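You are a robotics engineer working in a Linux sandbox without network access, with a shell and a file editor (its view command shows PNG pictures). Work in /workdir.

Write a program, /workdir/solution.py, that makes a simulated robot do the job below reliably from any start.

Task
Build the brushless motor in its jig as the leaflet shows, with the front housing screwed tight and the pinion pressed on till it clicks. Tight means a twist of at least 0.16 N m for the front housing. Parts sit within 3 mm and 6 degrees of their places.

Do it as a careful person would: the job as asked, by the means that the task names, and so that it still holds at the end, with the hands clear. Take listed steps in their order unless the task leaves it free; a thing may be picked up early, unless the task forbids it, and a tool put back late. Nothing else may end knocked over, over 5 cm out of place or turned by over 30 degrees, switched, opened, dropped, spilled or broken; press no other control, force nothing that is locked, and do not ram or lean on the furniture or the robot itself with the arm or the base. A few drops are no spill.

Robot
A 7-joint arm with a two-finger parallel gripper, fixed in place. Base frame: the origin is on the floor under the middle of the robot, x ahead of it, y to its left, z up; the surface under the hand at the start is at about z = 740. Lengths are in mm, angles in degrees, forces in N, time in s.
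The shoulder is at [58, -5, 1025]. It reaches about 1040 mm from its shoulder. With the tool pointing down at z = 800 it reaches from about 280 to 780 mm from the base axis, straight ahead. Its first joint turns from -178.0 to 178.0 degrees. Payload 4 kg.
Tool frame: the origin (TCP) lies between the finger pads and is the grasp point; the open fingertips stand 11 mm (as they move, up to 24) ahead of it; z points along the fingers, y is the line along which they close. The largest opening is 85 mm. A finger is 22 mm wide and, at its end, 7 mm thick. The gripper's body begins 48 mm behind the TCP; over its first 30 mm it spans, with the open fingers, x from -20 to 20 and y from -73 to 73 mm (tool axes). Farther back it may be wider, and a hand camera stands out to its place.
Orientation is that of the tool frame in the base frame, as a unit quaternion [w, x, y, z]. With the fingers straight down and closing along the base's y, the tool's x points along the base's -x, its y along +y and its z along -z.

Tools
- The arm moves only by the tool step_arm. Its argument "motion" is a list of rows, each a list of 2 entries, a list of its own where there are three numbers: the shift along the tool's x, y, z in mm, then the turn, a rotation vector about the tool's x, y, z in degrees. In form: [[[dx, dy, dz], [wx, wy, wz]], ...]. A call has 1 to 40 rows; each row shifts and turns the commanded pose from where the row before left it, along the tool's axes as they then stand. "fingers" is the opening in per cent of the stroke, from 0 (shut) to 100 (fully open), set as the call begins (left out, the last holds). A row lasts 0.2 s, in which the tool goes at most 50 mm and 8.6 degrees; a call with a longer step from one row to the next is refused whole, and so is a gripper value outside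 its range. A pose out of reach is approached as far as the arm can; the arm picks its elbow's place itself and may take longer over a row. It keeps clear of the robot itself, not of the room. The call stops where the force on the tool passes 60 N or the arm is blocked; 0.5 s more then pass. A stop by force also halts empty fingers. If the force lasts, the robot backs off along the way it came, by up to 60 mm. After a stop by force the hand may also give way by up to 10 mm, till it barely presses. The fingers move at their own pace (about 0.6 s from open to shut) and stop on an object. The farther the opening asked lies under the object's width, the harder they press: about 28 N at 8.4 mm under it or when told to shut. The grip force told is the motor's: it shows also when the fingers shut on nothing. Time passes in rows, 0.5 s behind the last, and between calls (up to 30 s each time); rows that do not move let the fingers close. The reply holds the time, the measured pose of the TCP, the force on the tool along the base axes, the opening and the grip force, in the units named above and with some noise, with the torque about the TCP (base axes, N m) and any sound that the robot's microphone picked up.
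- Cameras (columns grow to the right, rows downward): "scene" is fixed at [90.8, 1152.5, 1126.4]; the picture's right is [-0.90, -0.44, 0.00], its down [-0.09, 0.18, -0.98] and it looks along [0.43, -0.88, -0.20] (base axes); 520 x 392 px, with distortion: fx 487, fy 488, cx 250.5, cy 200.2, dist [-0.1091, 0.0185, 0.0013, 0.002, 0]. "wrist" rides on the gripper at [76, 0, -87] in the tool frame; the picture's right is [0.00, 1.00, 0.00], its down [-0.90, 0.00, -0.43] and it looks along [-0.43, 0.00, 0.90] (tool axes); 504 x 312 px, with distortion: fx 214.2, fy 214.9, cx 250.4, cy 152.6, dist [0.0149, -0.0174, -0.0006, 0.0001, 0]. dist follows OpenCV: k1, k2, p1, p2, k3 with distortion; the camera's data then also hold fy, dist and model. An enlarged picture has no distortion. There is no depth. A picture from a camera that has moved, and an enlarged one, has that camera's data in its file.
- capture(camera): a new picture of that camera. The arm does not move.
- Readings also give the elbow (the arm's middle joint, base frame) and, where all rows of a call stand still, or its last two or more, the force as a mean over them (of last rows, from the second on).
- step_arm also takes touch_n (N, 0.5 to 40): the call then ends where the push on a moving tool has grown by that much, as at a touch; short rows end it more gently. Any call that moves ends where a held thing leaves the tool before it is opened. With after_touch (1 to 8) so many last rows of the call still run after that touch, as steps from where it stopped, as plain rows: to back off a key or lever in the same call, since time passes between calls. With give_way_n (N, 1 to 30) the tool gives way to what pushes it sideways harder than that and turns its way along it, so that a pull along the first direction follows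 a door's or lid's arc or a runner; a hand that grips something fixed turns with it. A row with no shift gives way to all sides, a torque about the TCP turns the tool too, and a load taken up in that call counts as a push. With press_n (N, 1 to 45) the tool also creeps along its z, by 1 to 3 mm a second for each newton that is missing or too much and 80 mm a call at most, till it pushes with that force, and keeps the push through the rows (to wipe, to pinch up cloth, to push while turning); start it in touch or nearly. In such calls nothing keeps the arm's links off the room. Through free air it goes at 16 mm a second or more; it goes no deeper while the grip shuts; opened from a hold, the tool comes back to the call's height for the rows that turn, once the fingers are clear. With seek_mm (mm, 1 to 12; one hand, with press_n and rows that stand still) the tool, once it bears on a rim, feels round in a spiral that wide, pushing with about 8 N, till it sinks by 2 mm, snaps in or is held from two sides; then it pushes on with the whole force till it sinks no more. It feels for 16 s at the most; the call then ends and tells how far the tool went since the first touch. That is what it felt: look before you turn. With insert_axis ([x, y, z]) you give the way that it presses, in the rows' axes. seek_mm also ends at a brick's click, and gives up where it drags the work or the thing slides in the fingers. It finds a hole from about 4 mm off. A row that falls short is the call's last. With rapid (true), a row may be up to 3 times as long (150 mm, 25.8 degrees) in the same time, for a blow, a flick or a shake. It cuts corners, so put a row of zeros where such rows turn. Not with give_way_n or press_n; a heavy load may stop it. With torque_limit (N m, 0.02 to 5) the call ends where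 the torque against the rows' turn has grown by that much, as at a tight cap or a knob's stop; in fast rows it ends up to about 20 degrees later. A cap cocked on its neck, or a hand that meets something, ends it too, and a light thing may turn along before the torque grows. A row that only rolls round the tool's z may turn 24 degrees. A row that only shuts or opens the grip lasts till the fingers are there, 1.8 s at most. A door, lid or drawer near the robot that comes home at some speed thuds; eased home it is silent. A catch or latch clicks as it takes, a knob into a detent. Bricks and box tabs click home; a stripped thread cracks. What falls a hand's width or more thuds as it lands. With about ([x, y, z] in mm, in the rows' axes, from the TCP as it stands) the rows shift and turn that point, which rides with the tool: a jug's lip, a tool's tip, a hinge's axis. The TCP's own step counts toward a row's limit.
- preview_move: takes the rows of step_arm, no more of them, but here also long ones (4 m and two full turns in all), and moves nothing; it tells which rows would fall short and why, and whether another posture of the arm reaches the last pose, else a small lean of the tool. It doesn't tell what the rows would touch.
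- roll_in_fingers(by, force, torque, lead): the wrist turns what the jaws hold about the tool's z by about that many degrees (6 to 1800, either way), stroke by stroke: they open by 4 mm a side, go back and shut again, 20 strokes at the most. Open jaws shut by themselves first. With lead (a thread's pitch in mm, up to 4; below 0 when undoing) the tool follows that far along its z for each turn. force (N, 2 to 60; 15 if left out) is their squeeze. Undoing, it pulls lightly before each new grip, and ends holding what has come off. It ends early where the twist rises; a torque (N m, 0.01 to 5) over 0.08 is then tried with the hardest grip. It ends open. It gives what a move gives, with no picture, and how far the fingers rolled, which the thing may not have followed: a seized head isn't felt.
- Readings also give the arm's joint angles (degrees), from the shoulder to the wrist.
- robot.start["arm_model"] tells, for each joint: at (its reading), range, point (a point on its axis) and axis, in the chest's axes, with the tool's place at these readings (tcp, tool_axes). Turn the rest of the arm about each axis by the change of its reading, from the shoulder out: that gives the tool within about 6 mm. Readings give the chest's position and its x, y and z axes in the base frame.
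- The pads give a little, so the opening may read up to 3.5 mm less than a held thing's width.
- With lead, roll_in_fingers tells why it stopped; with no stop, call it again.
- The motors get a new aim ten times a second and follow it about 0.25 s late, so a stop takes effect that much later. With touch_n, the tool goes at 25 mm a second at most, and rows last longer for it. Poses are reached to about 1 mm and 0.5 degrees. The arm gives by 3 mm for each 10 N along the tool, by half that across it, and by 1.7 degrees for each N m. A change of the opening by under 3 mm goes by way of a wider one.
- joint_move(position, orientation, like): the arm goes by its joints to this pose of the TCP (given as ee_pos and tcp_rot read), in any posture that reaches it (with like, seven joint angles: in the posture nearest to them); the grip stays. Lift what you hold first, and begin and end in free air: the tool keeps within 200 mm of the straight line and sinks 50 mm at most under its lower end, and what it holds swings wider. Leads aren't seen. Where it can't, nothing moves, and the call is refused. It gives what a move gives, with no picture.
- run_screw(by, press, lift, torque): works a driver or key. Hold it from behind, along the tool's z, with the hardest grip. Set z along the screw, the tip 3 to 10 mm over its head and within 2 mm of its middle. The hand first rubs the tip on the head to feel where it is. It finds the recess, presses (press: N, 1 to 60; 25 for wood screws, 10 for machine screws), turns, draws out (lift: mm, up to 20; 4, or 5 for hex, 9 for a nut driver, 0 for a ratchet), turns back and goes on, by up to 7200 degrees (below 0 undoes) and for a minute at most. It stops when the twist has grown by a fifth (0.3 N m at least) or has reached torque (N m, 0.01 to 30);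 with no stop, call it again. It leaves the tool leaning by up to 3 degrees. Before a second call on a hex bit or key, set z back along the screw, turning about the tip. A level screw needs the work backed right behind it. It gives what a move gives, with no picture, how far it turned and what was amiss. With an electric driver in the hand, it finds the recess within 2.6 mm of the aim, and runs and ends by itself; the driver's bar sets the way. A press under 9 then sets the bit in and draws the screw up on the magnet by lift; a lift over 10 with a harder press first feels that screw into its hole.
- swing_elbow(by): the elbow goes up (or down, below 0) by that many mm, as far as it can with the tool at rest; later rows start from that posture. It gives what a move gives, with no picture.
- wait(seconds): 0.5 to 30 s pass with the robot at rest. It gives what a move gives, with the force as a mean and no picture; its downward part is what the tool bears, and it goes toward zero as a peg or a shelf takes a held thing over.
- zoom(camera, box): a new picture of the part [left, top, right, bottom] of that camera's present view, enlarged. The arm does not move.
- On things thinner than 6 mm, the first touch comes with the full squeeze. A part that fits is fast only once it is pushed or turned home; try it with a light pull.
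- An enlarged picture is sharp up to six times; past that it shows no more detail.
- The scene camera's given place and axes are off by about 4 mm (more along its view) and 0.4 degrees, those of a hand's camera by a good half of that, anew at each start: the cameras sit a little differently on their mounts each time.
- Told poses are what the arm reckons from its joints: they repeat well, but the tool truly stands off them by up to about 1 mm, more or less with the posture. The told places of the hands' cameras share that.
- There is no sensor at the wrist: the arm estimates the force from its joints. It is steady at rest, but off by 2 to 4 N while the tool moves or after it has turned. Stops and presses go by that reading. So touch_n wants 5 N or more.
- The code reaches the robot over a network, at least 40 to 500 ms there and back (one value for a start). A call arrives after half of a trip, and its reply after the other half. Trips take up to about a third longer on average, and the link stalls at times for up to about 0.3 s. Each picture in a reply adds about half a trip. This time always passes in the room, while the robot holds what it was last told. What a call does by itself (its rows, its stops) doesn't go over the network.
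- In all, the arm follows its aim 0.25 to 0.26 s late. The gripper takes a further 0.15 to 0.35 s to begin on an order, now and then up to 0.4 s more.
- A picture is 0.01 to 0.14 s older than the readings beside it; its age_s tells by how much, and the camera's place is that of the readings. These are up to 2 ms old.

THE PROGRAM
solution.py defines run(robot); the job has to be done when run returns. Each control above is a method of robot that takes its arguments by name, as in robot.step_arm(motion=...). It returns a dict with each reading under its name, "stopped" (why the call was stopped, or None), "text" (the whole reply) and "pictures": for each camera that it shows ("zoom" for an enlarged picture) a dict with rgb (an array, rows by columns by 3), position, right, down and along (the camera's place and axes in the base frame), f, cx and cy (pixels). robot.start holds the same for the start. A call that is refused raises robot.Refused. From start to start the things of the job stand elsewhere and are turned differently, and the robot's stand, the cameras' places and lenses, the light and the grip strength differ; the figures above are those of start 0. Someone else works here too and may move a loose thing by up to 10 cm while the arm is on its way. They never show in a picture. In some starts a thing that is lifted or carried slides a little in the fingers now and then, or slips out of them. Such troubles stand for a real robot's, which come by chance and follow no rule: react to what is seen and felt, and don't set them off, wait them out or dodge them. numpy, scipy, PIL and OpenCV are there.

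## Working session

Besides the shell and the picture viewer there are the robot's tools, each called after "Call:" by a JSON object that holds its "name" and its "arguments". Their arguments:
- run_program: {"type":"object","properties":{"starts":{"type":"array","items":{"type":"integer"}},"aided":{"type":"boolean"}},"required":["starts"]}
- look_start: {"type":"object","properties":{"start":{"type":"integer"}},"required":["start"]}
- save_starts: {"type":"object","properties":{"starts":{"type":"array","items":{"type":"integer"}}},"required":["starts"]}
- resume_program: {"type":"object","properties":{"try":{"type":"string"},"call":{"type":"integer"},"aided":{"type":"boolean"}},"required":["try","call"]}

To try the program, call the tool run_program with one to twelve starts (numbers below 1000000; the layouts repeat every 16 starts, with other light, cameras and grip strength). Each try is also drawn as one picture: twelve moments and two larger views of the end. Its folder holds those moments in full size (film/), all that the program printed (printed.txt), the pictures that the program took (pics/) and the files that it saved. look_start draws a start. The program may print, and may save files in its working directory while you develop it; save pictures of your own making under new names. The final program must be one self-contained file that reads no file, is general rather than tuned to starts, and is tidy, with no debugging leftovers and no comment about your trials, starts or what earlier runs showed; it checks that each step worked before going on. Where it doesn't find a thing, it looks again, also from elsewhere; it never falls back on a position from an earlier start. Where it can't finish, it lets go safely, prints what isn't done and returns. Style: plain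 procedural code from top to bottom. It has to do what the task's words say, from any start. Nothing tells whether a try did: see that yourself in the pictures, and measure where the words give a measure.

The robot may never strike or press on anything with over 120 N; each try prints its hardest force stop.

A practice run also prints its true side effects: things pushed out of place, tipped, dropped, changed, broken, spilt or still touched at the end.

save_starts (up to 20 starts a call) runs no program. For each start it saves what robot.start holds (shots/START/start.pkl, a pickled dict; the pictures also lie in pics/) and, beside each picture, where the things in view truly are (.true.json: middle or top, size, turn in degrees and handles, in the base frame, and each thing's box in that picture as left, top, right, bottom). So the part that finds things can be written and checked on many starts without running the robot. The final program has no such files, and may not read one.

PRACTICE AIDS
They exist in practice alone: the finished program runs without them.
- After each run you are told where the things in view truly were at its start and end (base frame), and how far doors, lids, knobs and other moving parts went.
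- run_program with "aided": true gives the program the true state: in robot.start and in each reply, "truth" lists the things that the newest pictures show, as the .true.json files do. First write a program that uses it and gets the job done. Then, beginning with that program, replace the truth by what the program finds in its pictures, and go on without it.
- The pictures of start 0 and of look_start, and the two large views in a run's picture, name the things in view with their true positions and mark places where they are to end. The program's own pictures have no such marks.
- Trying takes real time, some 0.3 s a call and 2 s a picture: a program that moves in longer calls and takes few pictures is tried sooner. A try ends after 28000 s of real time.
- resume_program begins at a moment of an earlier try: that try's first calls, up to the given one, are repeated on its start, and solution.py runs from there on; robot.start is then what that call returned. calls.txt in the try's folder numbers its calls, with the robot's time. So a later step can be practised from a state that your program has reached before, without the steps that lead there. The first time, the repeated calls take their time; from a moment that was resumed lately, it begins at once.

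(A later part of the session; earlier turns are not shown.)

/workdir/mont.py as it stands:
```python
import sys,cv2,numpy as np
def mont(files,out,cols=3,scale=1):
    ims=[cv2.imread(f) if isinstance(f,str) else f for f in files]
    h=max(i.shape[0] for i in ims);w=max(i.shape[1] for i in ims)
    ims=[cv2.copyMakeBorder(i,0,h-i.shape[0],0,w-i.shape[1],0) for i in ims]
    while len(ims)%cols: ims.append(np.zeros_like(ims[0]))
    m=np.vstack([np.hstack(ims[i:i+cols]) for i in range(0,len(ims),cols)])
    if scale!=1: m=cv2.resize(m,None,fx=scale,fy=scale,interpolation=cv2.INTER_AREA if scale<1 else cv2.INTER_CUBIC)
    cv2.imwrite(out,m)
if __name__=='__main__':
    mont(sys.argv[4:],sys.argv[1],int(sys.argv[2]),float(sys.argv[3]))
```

View /workdir/pics/sv.png

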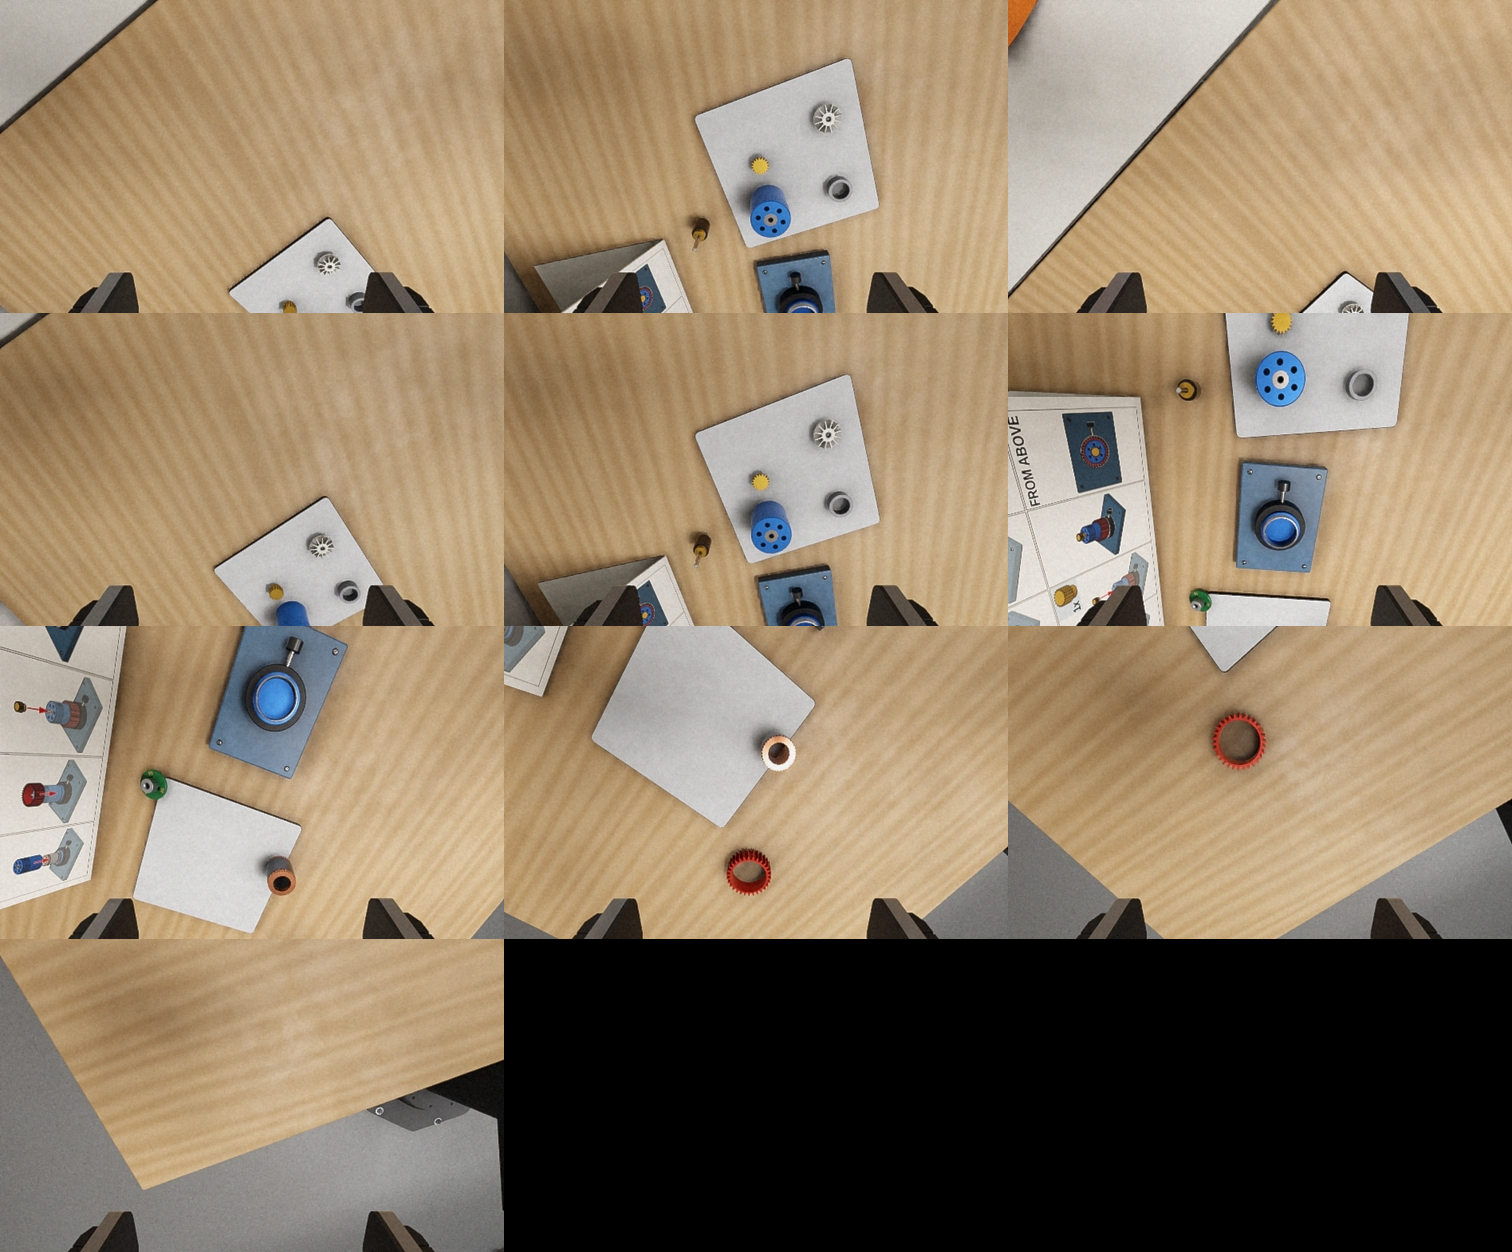

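View /workdir/pics/cl.png

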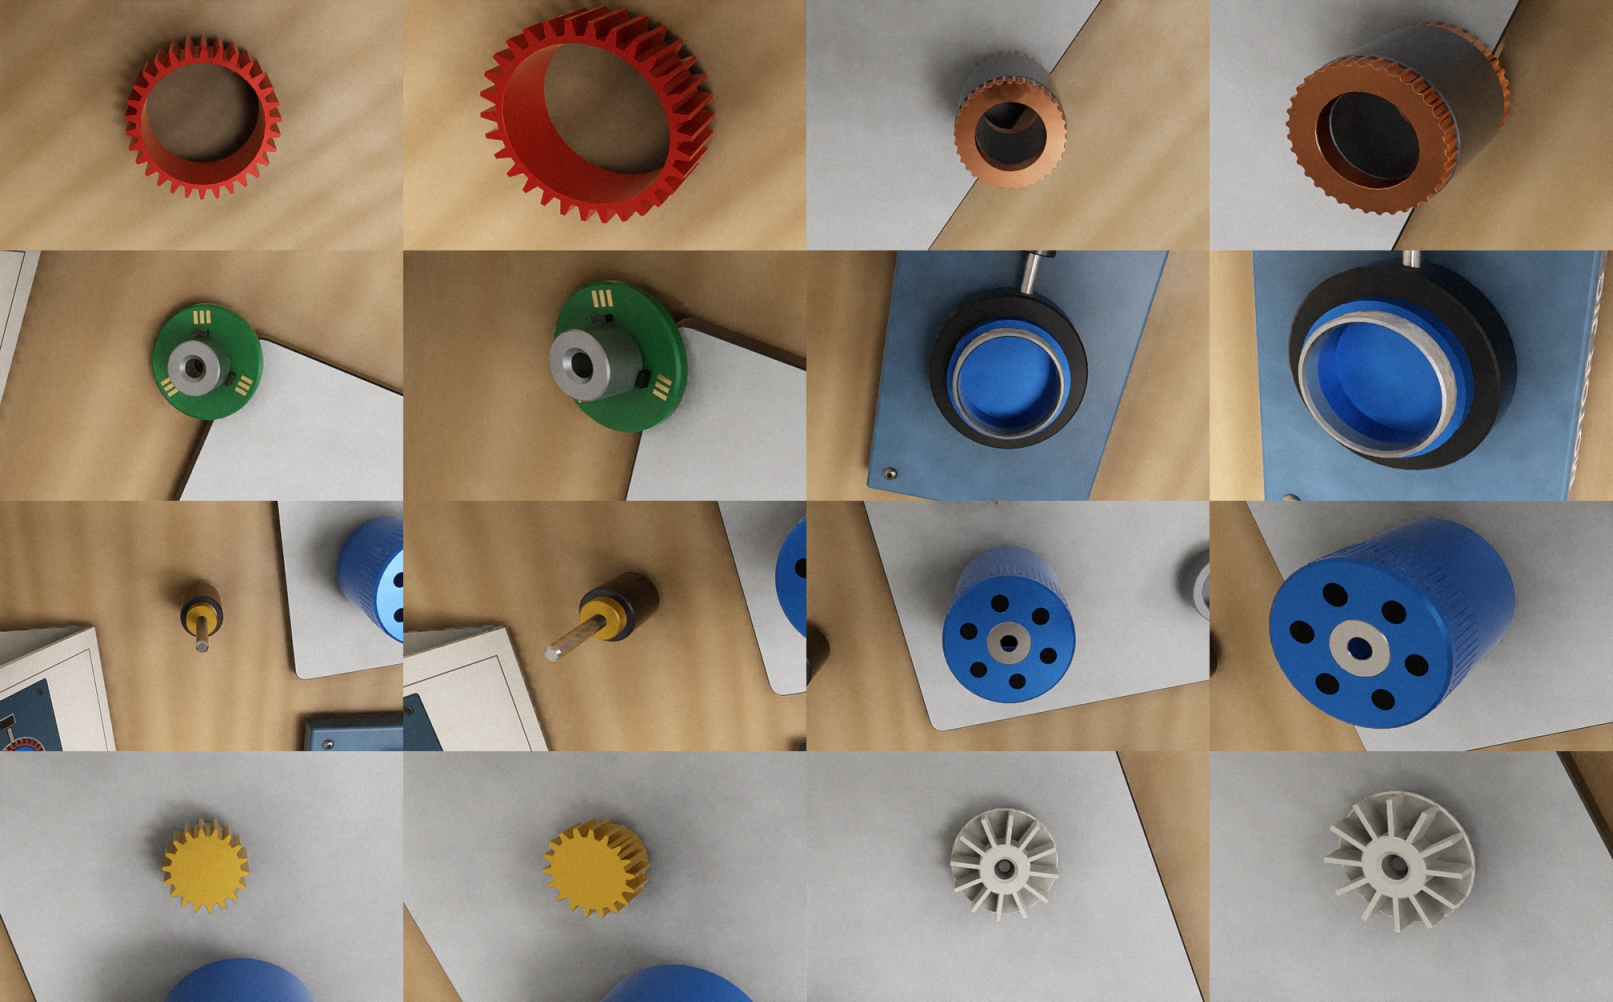

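Call:
{"name": "run_program", "arguments": {"starts": [112,113,114,115], "aided": true}}

```text
start 112: the program ran to its end; ended at 75 s after 66 calls; force stops 0; side effects: none; picture: runs/013_start112/film.png
truly, at the start (base frame, mm): sensor disc middle [802.0, 23.0, 748.0], turned 167.0 degrees; stator middle [608.0, 102.0, 762.0], turned 4.0 degrees; rotor middle [545.0, 179.0, 777.0], turned 105.0 degrees; cooling fan middle [626.0, -149.0, 761.0], turned -100.0 degrees; heat sink middle [610.0, 384.0, 761.0], turned 49.0 degrees; front housing middle [712.0, -103.0, 776.0], turned -96.0 degrees; brass pinion middle [699.0, -171.0, 756.0], turned -74.0 degrees; rotor board middle [682.0, -118.0, 751.0], turned -100.0 degrees; motor jig middle [695.0, 120.0, 765.0], turned -90.0 degrees
truly, at the end (base frame, mm): sensor disc middle [802.0, 23.0, 748.0], turned 167.0 degrees; stator middle [608.0, 102.0, 762.0], turned 4.0 degrees; rotor middle [545.0, 179.0, 777.0], turned 105.0 degrees; cooling fan middle [626.0, -149.0, 761.0], turned -100.0 degrees; heat sink middle [610.0, 384.0, 761.0], turned 49.0 degrees; front housing middle [712.0, -103.0, 776.0], turned -96.0 degrees; brass pinion middle [699.0, -171.0, 756.0], turned -74.0 degrees; rotor board middle [682.0, -118.0, 751.0], turned -100.0 degrees; motor jig middle [695.0, 120.0, 765.0], turned -90.0 degrees; motor leaflet middle [953.0, 146.0, 873.0], turned -85.0 degrees
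jm 12.2 [629.6, -23.4, 1039.6] [-0.002, -0.694, 0.72, 0.0] F [4.3, 5.0, -2.2] M [-1.36, 0.39, 0.12] w 85.2 0.0 [-2, 38, 2, 54, -1, 89, -89]  []
jm 15.0 [461.2, -404.9, 1040.2] [0.001, -0.38, 0.925, 0.0] F [4.1, 2.5, -0.5] M [-0.53, 0.52, -0.01] w 85.2 0.2 [-45, 37, 1, 54, 0, 88, -90]  []
jm 16.8 [557.5, -278.7, 1040.0] [0.001, -0.506, 0.863, 0.0] F [3.5, 3.1, -1.7] M [-0.95, 0.16, 0.02] w 85.2 0.0 [-31, 38, -2, 54, 1, 88, -91]  []
jm 18.7 [615.1, -130.6, 1039.8] [-0.001, -0.621, 0.784, 0.0] F [4.7, 3.4, -1.5] M [-0.97, 0.21, 0.02] w 85.2 0.1 [-13, 38, 1, 54, 0, 88, -90]  []
jm 21.1 [629.3, 26.9, 1040.5] [0.001, 0.722, -0.692, 0.001] F [4.4, 4.0, -1.9] M [-1.13, 0.19, 0.06] w 85.2 0.0 [3, 37, 1, 54, 0, 88, -90]  []
jm 22.8 [599.4, 182.4, 1039.9] [0.001, 0.813, -0.583, 0.001] F [2.6, 3.9, -1.6] M [-1.11, -0.06, 0.06] w 85.2 0.1 [19, 37, 0, 54, 0, 88, -90]  []
jm 24.5 [528.7, 323.9, 1039.6] [0.001, 0.886, -0.464, 0.0] F [4.8, 4.9, -0.4] M [-1.18, 0.21, -0.04] w 85.2 0.0 [34, 37, 0, 54, 0, 88, -90]  []
jm 26.2 [421.0, 440.4, 1040.0] [-0.001, 0.942, -0.335, 0.0] F [6.4, 2.7, -1.9] M [-0.97, 0.52, 0.29] w 85.2 0.2 [50, 37, 0, 54, 0, 88, -90]  []
jm 27.9 [285.2, 523.0, 1039.4] [0.002, 0.979, -0.203, 0.001] F [4.9, 3.5, -2.4] M [-0.93, 0.18, 0.24] w 85.2 0.0 [66, 38, -1, 54, 1, 88, -90]  []
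jm 32.4 [604.4, 391.7, 929.2] [-0.001, 0.887, -0.462, -0.002] F [5.1, 4.1, -1.4] M [-1.2, 0.61, 0.32] w 85.2 0.2 [36, 58, 1, 34, -2, 88, -90]  []
jm 37.4 [541.3, 188.3, 930.5] [-0.002, 0.821, -0.571, 0.0] F [3.4, 3.6, -1.1] M [-1.1, 0.26, 0.15] w 85.2 0.0 [21, 34, 0, 82, 0, 64, -90]  []
jm 43.9 [693.1, 129.5, 929.8] [0.001, 0.77, -0.638, -0.002] F [4.3, 4.8, -0.3] M [-1.17, 0.18, 0.18] w 85.2 0.1 [12, 53, 2, 44, -2, 83, -90]  []
jm 48.2 [606.3, 111.5, 929.9] [0.001, 0.77, -0.638, -0.002] F [4.5, 3.0, 0.1] M [-1.14, 0.38, 0.0] w 85.2 0.1 [12, 39, 1, 72, -1, 69, -90]  []
jm 55.6 [749.8, 31.3, 929.9] [0.0, 0.719, -0.695, 0.0] F [1.9, 5.0, -1.4] M [-1.15, -0.01, 0.24] w 85.2 0.0 [3, 64, 2, 21, -2, 95, -90]  []
jm 61.1 [714.1, -93.3, 929.9] [-0.002, -0.649, 0.76, 0.001] F [0.7, 2.8, -2.5] M [-0.97, -0.08, 0.08] w 85.2 0.0 [-8, 56, 1, 38, -1, 86, -90]  []
jm 65.7 [628.3, -139.7, 929.8] [0.0, -0.611, 0.792, 0.003] F [3.6, 4.6, -1.7] M [-1.06, 0.32, 0.32] w 85.2 0.0 [-13, 43, 2, 64, -1, 73, -90]  []
jm 72.2 [701.2, -161.3, 929.6] [-0.001, -0.611, 0.792, 0.0] F [2.9, 3.9, 1.3] M [-1.05, 0.18, 0.23] w 85.2 0.0 [-14, 56, 1, 38, 0, 86, -90]  []

start 113: the program ran to its end; ended at 92 s after 66 calls; force stops 0; side effects: none; picture: runs/013_start113/film.png
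truly, at the start (base frame, mm): sensor disc middle [580.0, 360.0, 756.0], turned 16.0 degrees; stator middle [453.0, 334.0, 762.0], turned -130.0 degrees; rotor middle [499.0, 197.0, 777.0], turned -117.0 degrees; cooling fan middle [523.0, -55.0, 761.0], turned -90.0 degrees; heat sink middle [665.0, 396.0, 761.0], turned 78.0 degrees; front housing middle [606.0, 6.0, 776.0], turned -4.0 degrees; brass pinion middle [608.0, -63.0, 756.0], turned -90.0 degrees; rotor board middle [573.0, -15.0, 751.0], turned -90.0 degrees; motor jig middle [595.0, 170.0, 765.0], turned -90.0 degrees
truly, at the end (base frame, mm): sensor disc middle [580.0, 360.0, 756.0], turned 16.0 degrees; stator middle [453.0, 334.0, 762.0], turned -130.0 degrees; rotor middle [499.0, 197.0, 777.0], turned -117.0 degrees; cooling fan middle [523.0, -55.0, 761.0], turned -90.0 degrees; heat sink middle [665.0, 396.0, 761.0], turned 78.0 degrees; front housing middle [606.0, 6.0, 776.0], turned -4.0 degrees; brass pinion middle [608.0, -63.0, 756.0], turned -90.0 degrees; rotor board middle [573.0, -15.0, 751.0], turned -90.0 degrees; motor jig middle [595.0, 170.0, 765.0], turned -90.0 degrees
jm 4.7 [618.2, -117.2, 1039.8] [0.0, -0.631, 0.776, 0.0] F [-4.3, -1.2, -2.5] M [0.27, -0.47, -0.07] w 85.3 0.0 [-11, 37, 2, 54, -1, 88, -89]  []
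jm 7.7 [506.5, -354.4, 1039.9] [0.001, -0.435, 0.9, 0.002] F [-1.6, -1.0, -2.8] M [0.24, 0.03, -0.02] w 85.3 0.0 [-39, 38, -1, 54, 0, 89, -90]  []
jm 10.4 [586.9, -216.7, 1040.3] [0.0, -0.555, 0.832, -0.001] F [-2.9, -1.8, -3.1] M [0.33, -0.34, -0.01] w 85.3 0.1 [-22, 37, 2, 54, -1, 88, -90]  []
jm 13.0 [626.8, -62.8, 1040.2] [0.001, -0.667, 0.745, 0.0] F [-2.6, -2.4, -3.1] M [0.44, -0.17, -0.15] w 85.3 0.1 [-7, 38, -2, 54, 1, 88, -90]  []
jm 15.5 [621.4, 95.8, 1040.3] [0.0, 0.763, -0.646, 0.001] F [-2.5, -2.8, -3.4] M [0.57, -0.2, -0.16] w 85.3 0.0 [10, 37, 0, 54, 0, 88, -90]  []
jm 18.0 [573.1, 247.5, 1039.9] [0.0, 0.846, -0.533, 0.0] F [-3.3, -3.6, -2.7] M [0.78, -0.22, -0.09] w 85.3 0.1 [25, 37, 0, 54, 0, 88, -90]  []
jm 21.3 [486.3, 378.1, 1039.8] [0.0, 0.912, -0.409, -0.002] F [-2.1, -3.0, -4.8] M [0.57, 0.2, -0.15] w 85.3 0.0 [41, 38, -1, 54, 0, 88, -90]  []
jm 23.8 [365.5, 481.0, 1040.5] [0.0, 0.96, -0.279, 0.003] F [-3.1, -4.1, -3.3] M [0.9, -0.09, -0.25] w 85.3 0.1 [58, 37, 0, 54, 0, 88, -90]  []
jm 26.3 [220.8, 546.1, 1039.6] [0.001, 0.99, -0.143, 0.001] F [-2.3, -4.1, -3.2] M [0.67, 0.16, -0.12] w 85.3 0.1 [74, 37, 0, 54, 0, 88, -90]  []
jm 31.8 [446.2, 341.9, 930.6] [0.0, 0.907, -0.42, 0.0] F [-4.2, -1.5, -3.8] M [0.27, -0.17, -0.06] w 85.3 0.1 [42, 34, 0, 82, 0, 64, -91]  []
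jm 40.4 [574.5, 368.2, 930.0] [-0.001, 0.886, -0.464, 0.001] F [-4.3, -3.1, -3.2] M [0.48, -0.34, -0.2] w 85.3 0.0 [36, 50, 2, 50, -2, 80, -90]  []
jm 49.4 [631.8, 386.6, 929.4] [0.003, 0.88, -0.476, 0.0] F [-4.9, -2.6, -3.4] M [0.45, -0.33, 0.01] w 85.3 0.2 [34, 64, 2, 20, -2, 96, -90]  []
jm 57.1 [494.7, 205.7, 930.3] [-0.002, 0.84, -0.543, 0.001] F [-2.9, -0.8, -2.4] M [0.36, -0.05, -0.14] w 85.3 0.0 [26, 29, 2, 90, -1, 61, -90]  []
jm 65.2 [592.6, 179.5, 929.4] [0.001, 0.808, -0.589, 0.0] F [-6.3, -1.8, -3.7] M [0.39, -0.57, -0.04] w 85.3 0.0 [18, 40, 0, 71, 0, 70, -91]  []
jm 72.7 [605.9, 15.7, 930.3] [-0.001, 0.711, -0.703, 0.0] F [-3.0, -1.3, -2.9] M [0.31, -0.07, -0.13] w 85.3 0.0 [2, 37, 2, 75, -1, 68, -90]  []
jm 80.4 [609.2, -52.7, 929.7] [-0.002, -0.667, 0.745, 0.001] F [-4.0, 0.0, -4.1] M [0.15, -0.28, 0.01] w 85.3 0.1 [-4, 38, 3, 73, -2, 69, -90]  []
jm 87.2 [524.1, -45.1, 930.2] [-0.001, -0.665, 0.747, 0.0] F [-3.5, -0.9, -3.7] M [0.32, -0.21, -0.11] w 85.3 0.0 [-6, 28, -1, 92, 1, 60, -92]  []

start 114: the program ran to its end; ended at 78 s after 66 calls; force stops 0; side effects: none; picture: runs/013_start114/film.png
truly, at the start (base frame, mm): sensor disc middle [748.0, 184.0, 748.0], turned -156.0 degrees; stator middle [707.0, 536.0, 762.0], turned 18.0 degrees; rotor middle [504.0, -23.0, 777.0], turned -143.0 degrees; cooling fan middle [595.0, -80.0, 761.0], turned -90.0 degrees; heat sink middle [634.0, 421.0, 761.0], turned -131.0 degrees; front housing middle [682.0, 40.0, 776.0], turned 165.0 degrees; brass pinion middle [677.0, -58.0, 756.0], turned 41.0 degrees; stator board middle [645.0, 380.0, 744.0], turned -90.0 degrees; motor jig middle [645.0, 170.0, 765.0], turned -90.0 degrees
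truly, at the end (base frame, mm): sensor disc middle [748.0, 184.0, 748.0], turned -156.0 degrees; stator middle [707.0, 536.0, 762.0], turned 18.0 degrees; rotor middle [504.0, -23.0, 777.0], turned -143.0 degrees; cooling fan middle [595.0, -80.0, 761.0], turned -90.0 degrees; heat sink middle [634.0, 421.0, 761.0], turned -131.0 degrees; front housing middle [682.0, 40.0, 776.0], turned 165.0 degrees; brass pinion middle [677.0, -58.0, 756.0], turned 41.0 degrees; rotor board middle [645.0, -40.0, 751.0], turned -90.0 degrees; motor jig middle [645.0, 170.0, 765.0], turned -90.0 degrees
jm 11.8 [432.5, 431.6, 1040.1] [-0.001, 0.937, -0.348, -0.001] F [-0.1, 0.7, 1.8] M [-0.21, -0.33, -0.2] w 85.2 0.0 [50, 37, 2, 54, -1, 88, -89]  []
jm 16.8 [497.6, -364.5, 1039.9] [0.002, -0.423, 0.906, 0.0] F [1.4, 1.7, 0.0] M [-0.59, 0.01, 0.03] w 85.2 0.0 [-40, 37, 0, 55, 0, 88, -90]  []
jm 18.7 [581.6, -229.7, 1040.2] [-0.001, -0.546, 0.838, 0.0] F [-0.3, -1.3, 1.6] M [0.04, -0.08, 0.04] w 85.2 0.1 [-23, 37, 1, 54, -1, 88, -90]  []
jm 20.6 [624.8, -77.1, 1039.8] [0.0, -0.656, 0.755, -0.001] F [-0.1, 0.5, 2.1] M [-0.18, -0.24, -0.03] w 85.2 0.0 [-8, 37, 0, 54, 0, 88, -90]  []
jm 22.4 [624.1, 81.8, 1040.1] [0.0, 0.757, -0.654, 0.0] F [0.5, 0.1, 1.1] M [-0.14, -0.22, -0.01] w 85.2 0.1 [8, 37, 0, 54, 0, 88, -90]  []
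jm 24.3 [579.4, 234.2, 1040.1] [0.0, 0.838, -0.545, 0.001] F [1.7, 0.7, 2.6] M [-0.33, 0.03, -0.24] w 85.2 0.1 [24, 37, -1, 54, 1, 88, -91]  []
jm 26.8 [496.4, 367.4, 1039.8] [0.0, 0.907, -0.42, 0.001] F [0.6, 1.1, 3.0] M [-0.36, -0.34, -0.15] w 85.2 0.0 [39, 38, -2, 54, 1, 88, -90]  []
jm 28.5 [377.2, 473.1, 1040.2] [0.001, 0.957, -0.291, 0.0] F [1.2, 2.2, 1.9] M [-0.49, -0.14, -0.01] w 85.2 0.1 [56, 38, 0, 54, 0, 88, -90]  []
jm 30.2 [234.0, 542.4, 1041.0] [-0.003, 0.988, -0.155, 0.001] F [1.3, 1.3, 3.0] M [-0.31, -0.12, -0.15] w 85.2 0.0 [72, 37, -1, 55, 1, 88, -90]  []
jm 35.3 [585.4, 447.8, 929.8] [0.001, 0.905, -0.426, -0.003] F [0.4, 2.2, 2.5] M [-0.44, -0.29, -0.14] w 85.2 0.0 [40, 64, 1, 20, -1, 96, -90]  []
jm 41.4 [610.3, 415.9, 929.6] [-0.002, 0.892, -0.452, 0.001] F [-1.3, 2.8, 2.4] M [-0.44, -0.3, -0.21] w 85.2 0.0 [37, 63, 2, 22, -2, 94, -90]  []
jm 46.6 [641.9, 179.6, 930.0] [0.001, 0.8, -0.6, 0.0] F [0.5, 1.9, 1.8] M [-0.53, -0.28, -0.1] w 85.2 0.0 [17, 46, 1, 58, -1, 76, -90]  []
jm 53.6 [723.6, 187.7, 930.1] [0.0, 0.793, -0.609, 0.0] F [-0.3, 2.1, 2.6] M [-0.35, -0.13, 0.05] w 85.2 0.0 [16, 63, 2, 22, -2, 95, -90]  []
jm 58.4 [681.9, 50.3, 929.9] [-0.001, 0.729, -0.684, -0.002] F [0.0, 2.2, 1.8] M [-0.46, -0.13, -0.05] w 85.2 0.0 [5, 49, 1, 53, -1, 79, -90]  []
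jm 63.6 [503.6, -13.1, 930.6] [0.001, -0.69, 0.723, 0.0] F [1.2, 2.4, 1.5] M [-0.42, 0.08, 0.02] w 85.2 0.1 [-1, 25, 2, 97, -1, 58, -90]  []
jm 70.6 [677.7, -48.1, 929.3] [0.002, -0.674, 0.738, 0.002] F [0.1, 2.0, 2.1] M [-0.47, -0.03, 0.02] w 85.2 0.0 [-4, 48, 2, 54, -2, 78, -90]  []
jm 75.4 [596.8, -70.0, 930.1] [-0.001, -0.653, 0.757, 0.0] F [0.0, 1.3, 0.8] M [-0.16, -0.18, -0.04] w 85.2 0.1 [-6, 37, 2, 76, -1, 67, -90]  []

start 115: the program ran to its end; ended at 78 s after 66 calls; force stops 0; side effects: none; picture: runs/013_start115/film.png
truly, at the start (base frame, mm): sensor disc middle [633.0, 367.0, 756.0], turned -112.0 degrees; stator middle [431.0, 241.0, 762.0], turned 73.0 degrees; rotor middle [444.0, -139.0, 750.0], turned 99.0 degrees; cooling fan middle [552.0, -217.0, 761.0], turned -79.0 degrees; heat sink middle [554.0, 237.0, 761.0], turned -73.0 degrees; front housing middle [628.0, -126.0, 776.0], turned -79.0 degrees; brass pinion middle [619.0, -187.0, 756.0], turned 161.0 degrees; rotor board middle [593.0, -168.0, 751.0], turned -79.0 degrees; motor jig middle [595.0, 70.0, 765.0], turned -90.0 degrees
truly, at the end (base frame, mm): stator middle [431.0, 241.0, 762.0], turned 73.0 degrees; rotor middle [444.0, -139.0, 750.0], turned 99.0 degrees; cooling fan middle [552.0, -217.0, 761.0], turned -79.0 degrees; heat sink middle [554.0, 237.0, 761.0], turned -73.0 degrees; front housing middle [628.0, -126.0, 776.0], turned -79.0 degrees; brass pinion middle [619.0, -187.0, 756.0], turned 161.0 degrees; rotor board middle [593.0, -168.0, 751.0], turned -79.0 degrees; motor jig middle [595.0, 70.0, 765.0], turned -90.0 degrees
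jm 3.3 [565.2, -264.4, 1038.9] [0.0, -0.517, 0.856, 0.002] F [1.4, 1.7, -2.2] M [-0.28, 0.34, 0.12] w 85.1 0.1 [-27, 38, 1, 54, -1, 88, -89]  []
jm 5.7 [437.3, -427.4, 1040.5] [0.0, -0.356, 0.935, 0.002] F [2.2, 0.3, -2.5] M [-0.07, 0.42, 0.0] w 85.1 0.1 [-47, 38, 4, 54, -2, 89, -88]  []
jm 8.5 [540.0, -307.7, 1040.6] [-0.001, -0.479, 0.878, 0.0] F [0.7, 0.4, -2.4] M [-0.09, 0.2, 0.01] w 85.1 0.1 [-32, 38, 1, 54, 0, 89, -90]  []
jm 10.5 [606.3, -162.6, 1040.2] [-0.002, -0.597, 0.802, 0.0] F [-0.4, 0.4, -3.0] M [-0.05, -0.17, 0.11] w 85.1 0.1 [-16, 38, 1, 54, 0, 89, -90]  []
jm 12.4 [629.5, -5.6, 1040.2] [-0.001, -0.704, 0.71, 0.001] F [2.5, 1.1, -1.8] M [-0.1, 0.47, 0.06] w 85.1 0.0 [-2, 38, -2, 54, 1, 88, -90]  []
jm 14.4 [608.7, 151.5, 1040.6] [0.002, 0.796, -0.605, 0.002] F [1.3, 2.1, -3.7] M [-0.36, 0.33, 0.1] w 85.1 0.2 [16, 37, 1, 54, 0, 88, -90]  []
jm 17.2 [546.4, 297.5, 1040.0] [0.0, 0.873, -0.489, -0.001] F [-0.2, 2.7, -4.4] M [-0.47, 0.09, 0.06] w 85.1 0.1 [31, 38, 0, 54, 0, 88, -90]  []
jm 19.1 [445.6, 420.2, 1040.2] [0.001, 0.932, -0.363, 0.003] F [-0.6, 3.6, -3.2] M [-0.59, 0.06, 0.11] w 85.1 0.0 [48, 38, 0, 54, 0, 88, -90]  []
jm 21.1 [314.4, 510.1, 1039.7] [0.001, 0.973, -0.229, 0.001] F [2.3, 3.7, -5.4] M [-0.56, 0.56, 0.1] w 85.1 0.0 [63, 38, 0, 54, 0, 88, -90]  []
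jm 25.8 [425.7, 250.2, 930.5] [0.002, 0.878, -0.478, -0.001] F [1.3, 2.5, -2.9] M [-0.39, 0.35, 0.02] w 85.1 0.0 [36, 25, 2, 97, -1, 58, -90]  []
jm 34.8 [627.4, 375.8, 929.7] [0.0, 0.878, -0.478, 0.0] F [0.1, 1.1, -2.2] M [-0.23, 0.13, 0.11] w 85.1 0.1 [34, 60, 3, 28, -2, 91, -90]  []
jm 40.3 [549.6, 246.3, 929.8] [0.0, 0.846, -0.534, 0.0] F [1.2, 3.5, -4.2] M [-0.58, 0.4, 0.19] w 85.1 0.0 [28, 38, 2, 75, -2, 68, -90]  []
jm 47.6 [593.4, 80.0, 930.8] [0.002, 0.753, -0.658, 0.0] F [1.2, 1.6, -4.1] M [-0.27, 0.44, 0.05] w 85.1 0.0 [9, 37, 1, 76, 0, 67, -90]  []
jm 55.3 [630.3, -116.4, 929.6] [0.002, -0.627, 0.779, -0.001] F [-0.9, 0.2, -3.1] M [0.0, 0.11, 0.03] w 85.1 0.0 [-11, 42, 2, 66, -1, 72, -90]  []
jm 61.6 [622.1, -177.3, 930.4] [0.0, -0.584, 0.812, 0.0] F [-1.9, 2.7, -2.0] M [-0.54, -0.17, 0.0] w 85.1 0.1 [-17, 43, 2, 64, -1, 73, -90]  []
jm 67.6 [447.3, -129.4, 930.3] [0.001, -0.574, 0.819, -0.001] F [3.0, 0.4, -0.9] M [0.01, 0.48, 0.1] w 85.1 0.0 [-18, 21, 1, 104, -1, 55, -91]  []
jm 74.5 [555.8, -207.9, 929.9] [-0.002, -0.545, 0.839, 0.001] F [-1.7, 2.7, -1.0] M [-0.31, -0.12, 0.07] w 85.1 0.1 [-21, 36, 3, 77, -2, 67, -90]  []
```

```bash
cd /workdir; cat > /tmp/v2.py <<'E'
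import pickle,sys,numpy as np,cv2,glob
sys.path.insert(0,'/workdir')
from mont import mont
L=pickle.load(open('runs/007_start1/log.pkl','rb'))
print([(i,e['tag']) for i,e in enumerate(L)])
mont([e['pic']['rgb'][:,:,::-1].copy() for e in L],'/workdir/pics/a.png',6,0.6)
E
python /tmp/v2.py
```

```text
[(0, 'motor jig'), (1, 'motor jig'), (2, 'motor jig'), (3, 'motor jig'), (4, 'motor jig'), (5, 'motor jig'), (6, 'motor jig'), (7, 'sensor disc'), (8, 'sensor disc'), (9, 'sensor disc'), (10, 'sensor disc'), (11, 'stator'), (12, 'stator'), (13, 'stator'), (14, 'stator'), (15, 'rotor'), (16, 'rotor'), (17, 'rotor'), (18, 'rotor'), (19, 'cooling fan'), (20, 'cooling fan'), (21, 'cooling fan'), (22, 'cooling fan'), (23, 'front housing'), (24, 'front housing'), (25, 'front housing'), (26, 'front housing'), (27, 'heat sink'), (28, 'heat sink'), (29, 'heat sink'), (30, 'heat sink'), (31, 'brass pinion'), (32, 'brass pinion'), (33, 'brass pinion'), (34, 'brass pinion')]
```

View /workdir/pics/a.png

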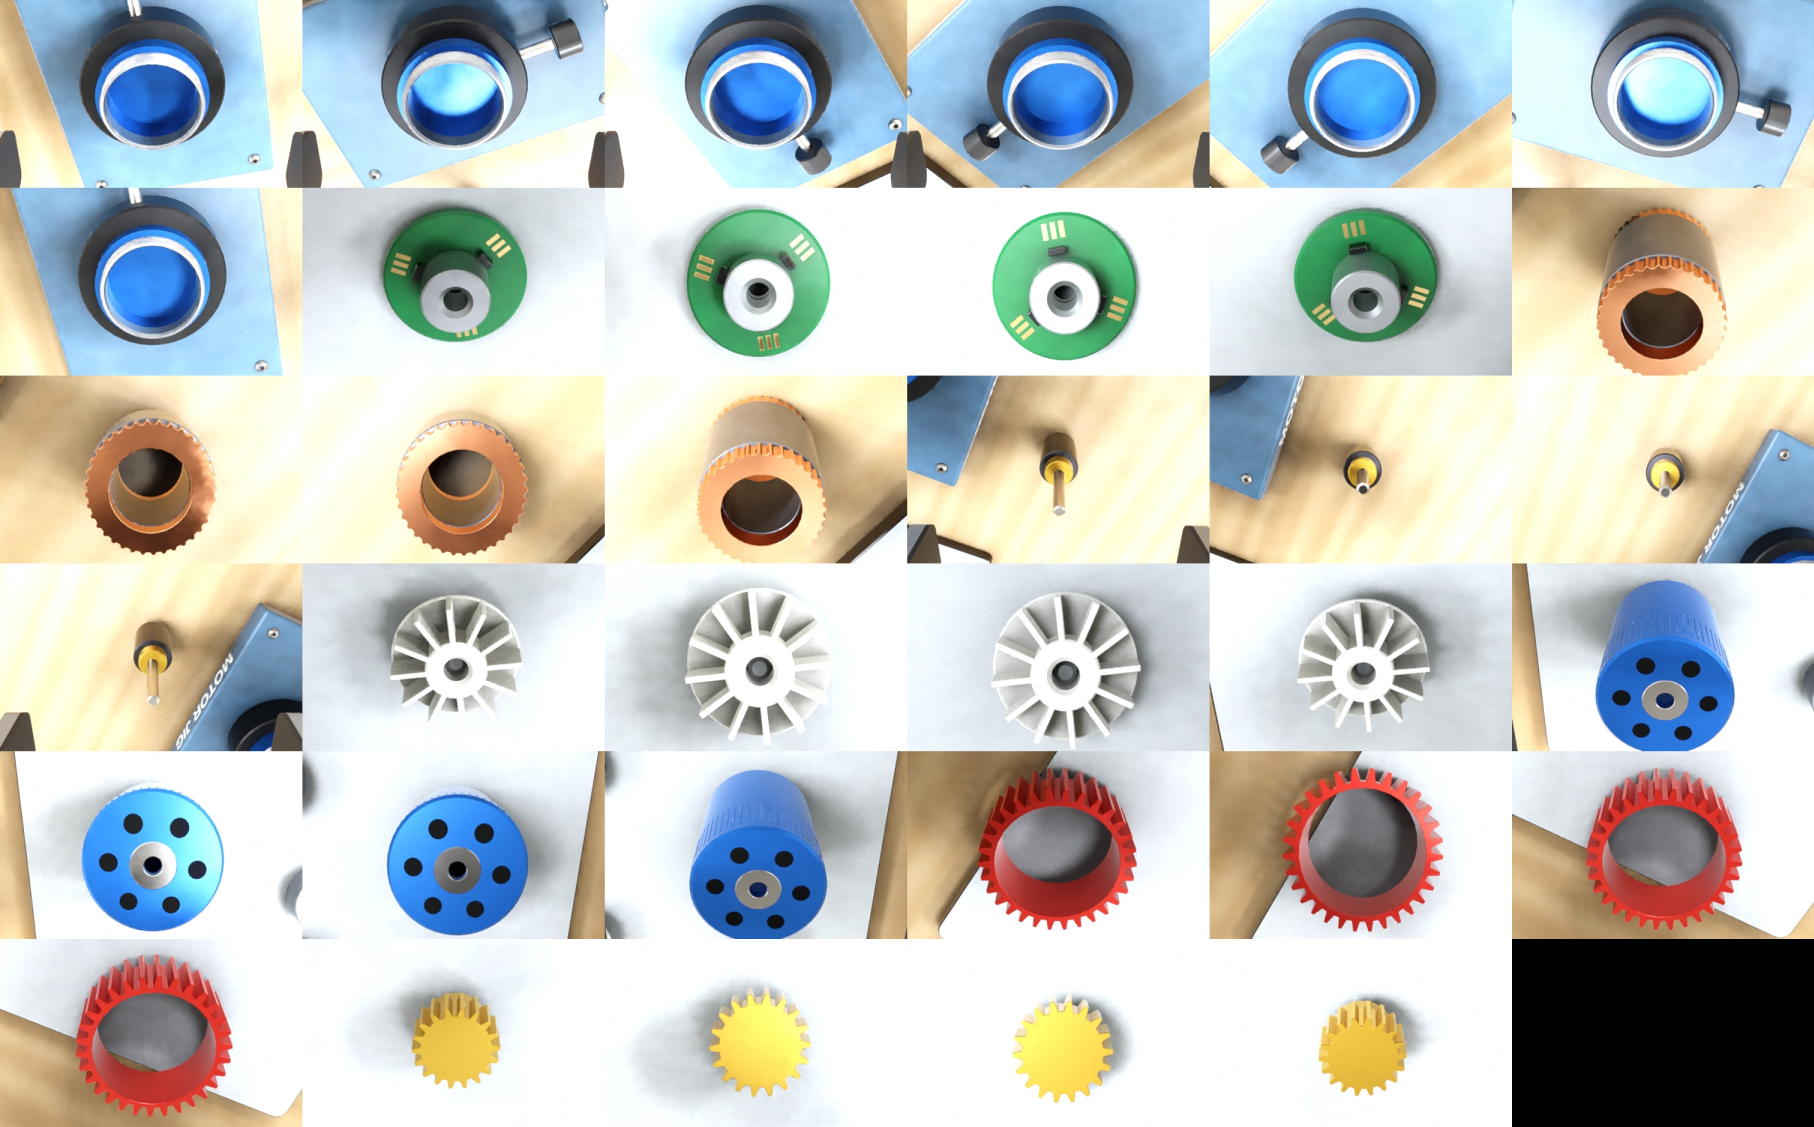

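```bash
cd /workdir; python /tmp/v2.py >/dev/null; cat > /tmp/v3.py <<'E'
import pickle,sys,numpy as np,cv2,glob
sys.path.insert(0,'/workdir')
from mont import mont
L=pickle.load(open('runs/008_start1/log.pkl','rb'))+pickle.load(open('runs/009_start1/log.pkl','rb'))+pickle.load(open('runs/010_start1/log.pkl','rb'))
print([(i,e['tag']) for i,e in enumerate(L)])
sel=[e for e in L if any(k in e['tag'] for k in ('held','seated'))]
mont([e['pic']['rgb'][:,:,::-1].copy() for e in sel],'/workdir/pics/a.png',6,0.6)
E
python /tmp/v3.py; ls runs/010_start1/film
```

```text
[(0, 'sensor disc pre'), (1, 'sensor disc open'), (2, 'sensor disc held0'), (3, 'sensor disc held'), (4, 'sensor disc down'), (5, 'sensor disc seated'), (6, 'stator pre'), (7, 'stator open'), (8, 'stator held0'), (9, 'stator held'), (10, 'stator down'), (11, 'stator seated'), (12, 'rotor pre'), (13, 'rotor open'), (14, 'rotor held0'), (15, 'rotor held'), (16, 'rotor down'), (17, 'rotor seated'), (18, 'cooling fan pre'), (19, 'cooling fan open'), (20, 'cooling fan held0'), (21, 'cooling fan held'), (22, 'cooling fan down'), (23, 'cooling fan seated'), (24, 'sensor disc pre'), (25, 'sensor disc open'), (26, 'sensor disc held0'), (27, 'sensor disc held'), (28, 'sensor disc down'), (29, 'sensor disc seated'), (30, 'stator pre'), (31, 'stator open'), (32, 'stator held0'), (33, 'stator held'), (34, 'stator down'), (35, 'stator seated'), (36, 'rotor pre'), (37, 'rotor open'), (38, 'rotor held0'), (39, 'rotor held'), (40, 'rotor down'), (41, 'rotor seated'), (42, 'cooling fan pre'), (43, 'cooling fan open'), (44, 'cooling fan held0'), (45, 'cooling fan held'), (46, 'cooling fan down'), (47, 'cooling fan seated'), (48, 'front housing pre'), (49, 'front housing open'), (50, 'front housing held0'), (51, 'front housing held'),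 (52, 'front housing down'), (53, 'front housing roll'), (54, 'front housing roll'), (55, 'front housing roll'), (56, 'front housing seated'), (57, 'heat sink pre'), (58, 'heat sink open'), (59, 'heat sink held0'), (60, 'heat sink held'), (61, 'heat sink down'), (62, 'heat sink seated'), (63, 'brass pinion pre'), (64, 'brass pinion open'), (65, 'brass pinion pre'), (66, 'brass pinion open'), (67, 'brass pinion held0'), (68, 'brass pinion held'), (69, 'brass pinion down'), (70, 'brass pinion pressed'), (71, 'brass pinion seated')]
00_0s.png
01_19s.png
02_43s.png
03_60s.png
04_82s.png
05_99s.png
06_124s.png
07_152s.png
08_284s.png
09_314s.png
10_359s.png
11_381s.png
```

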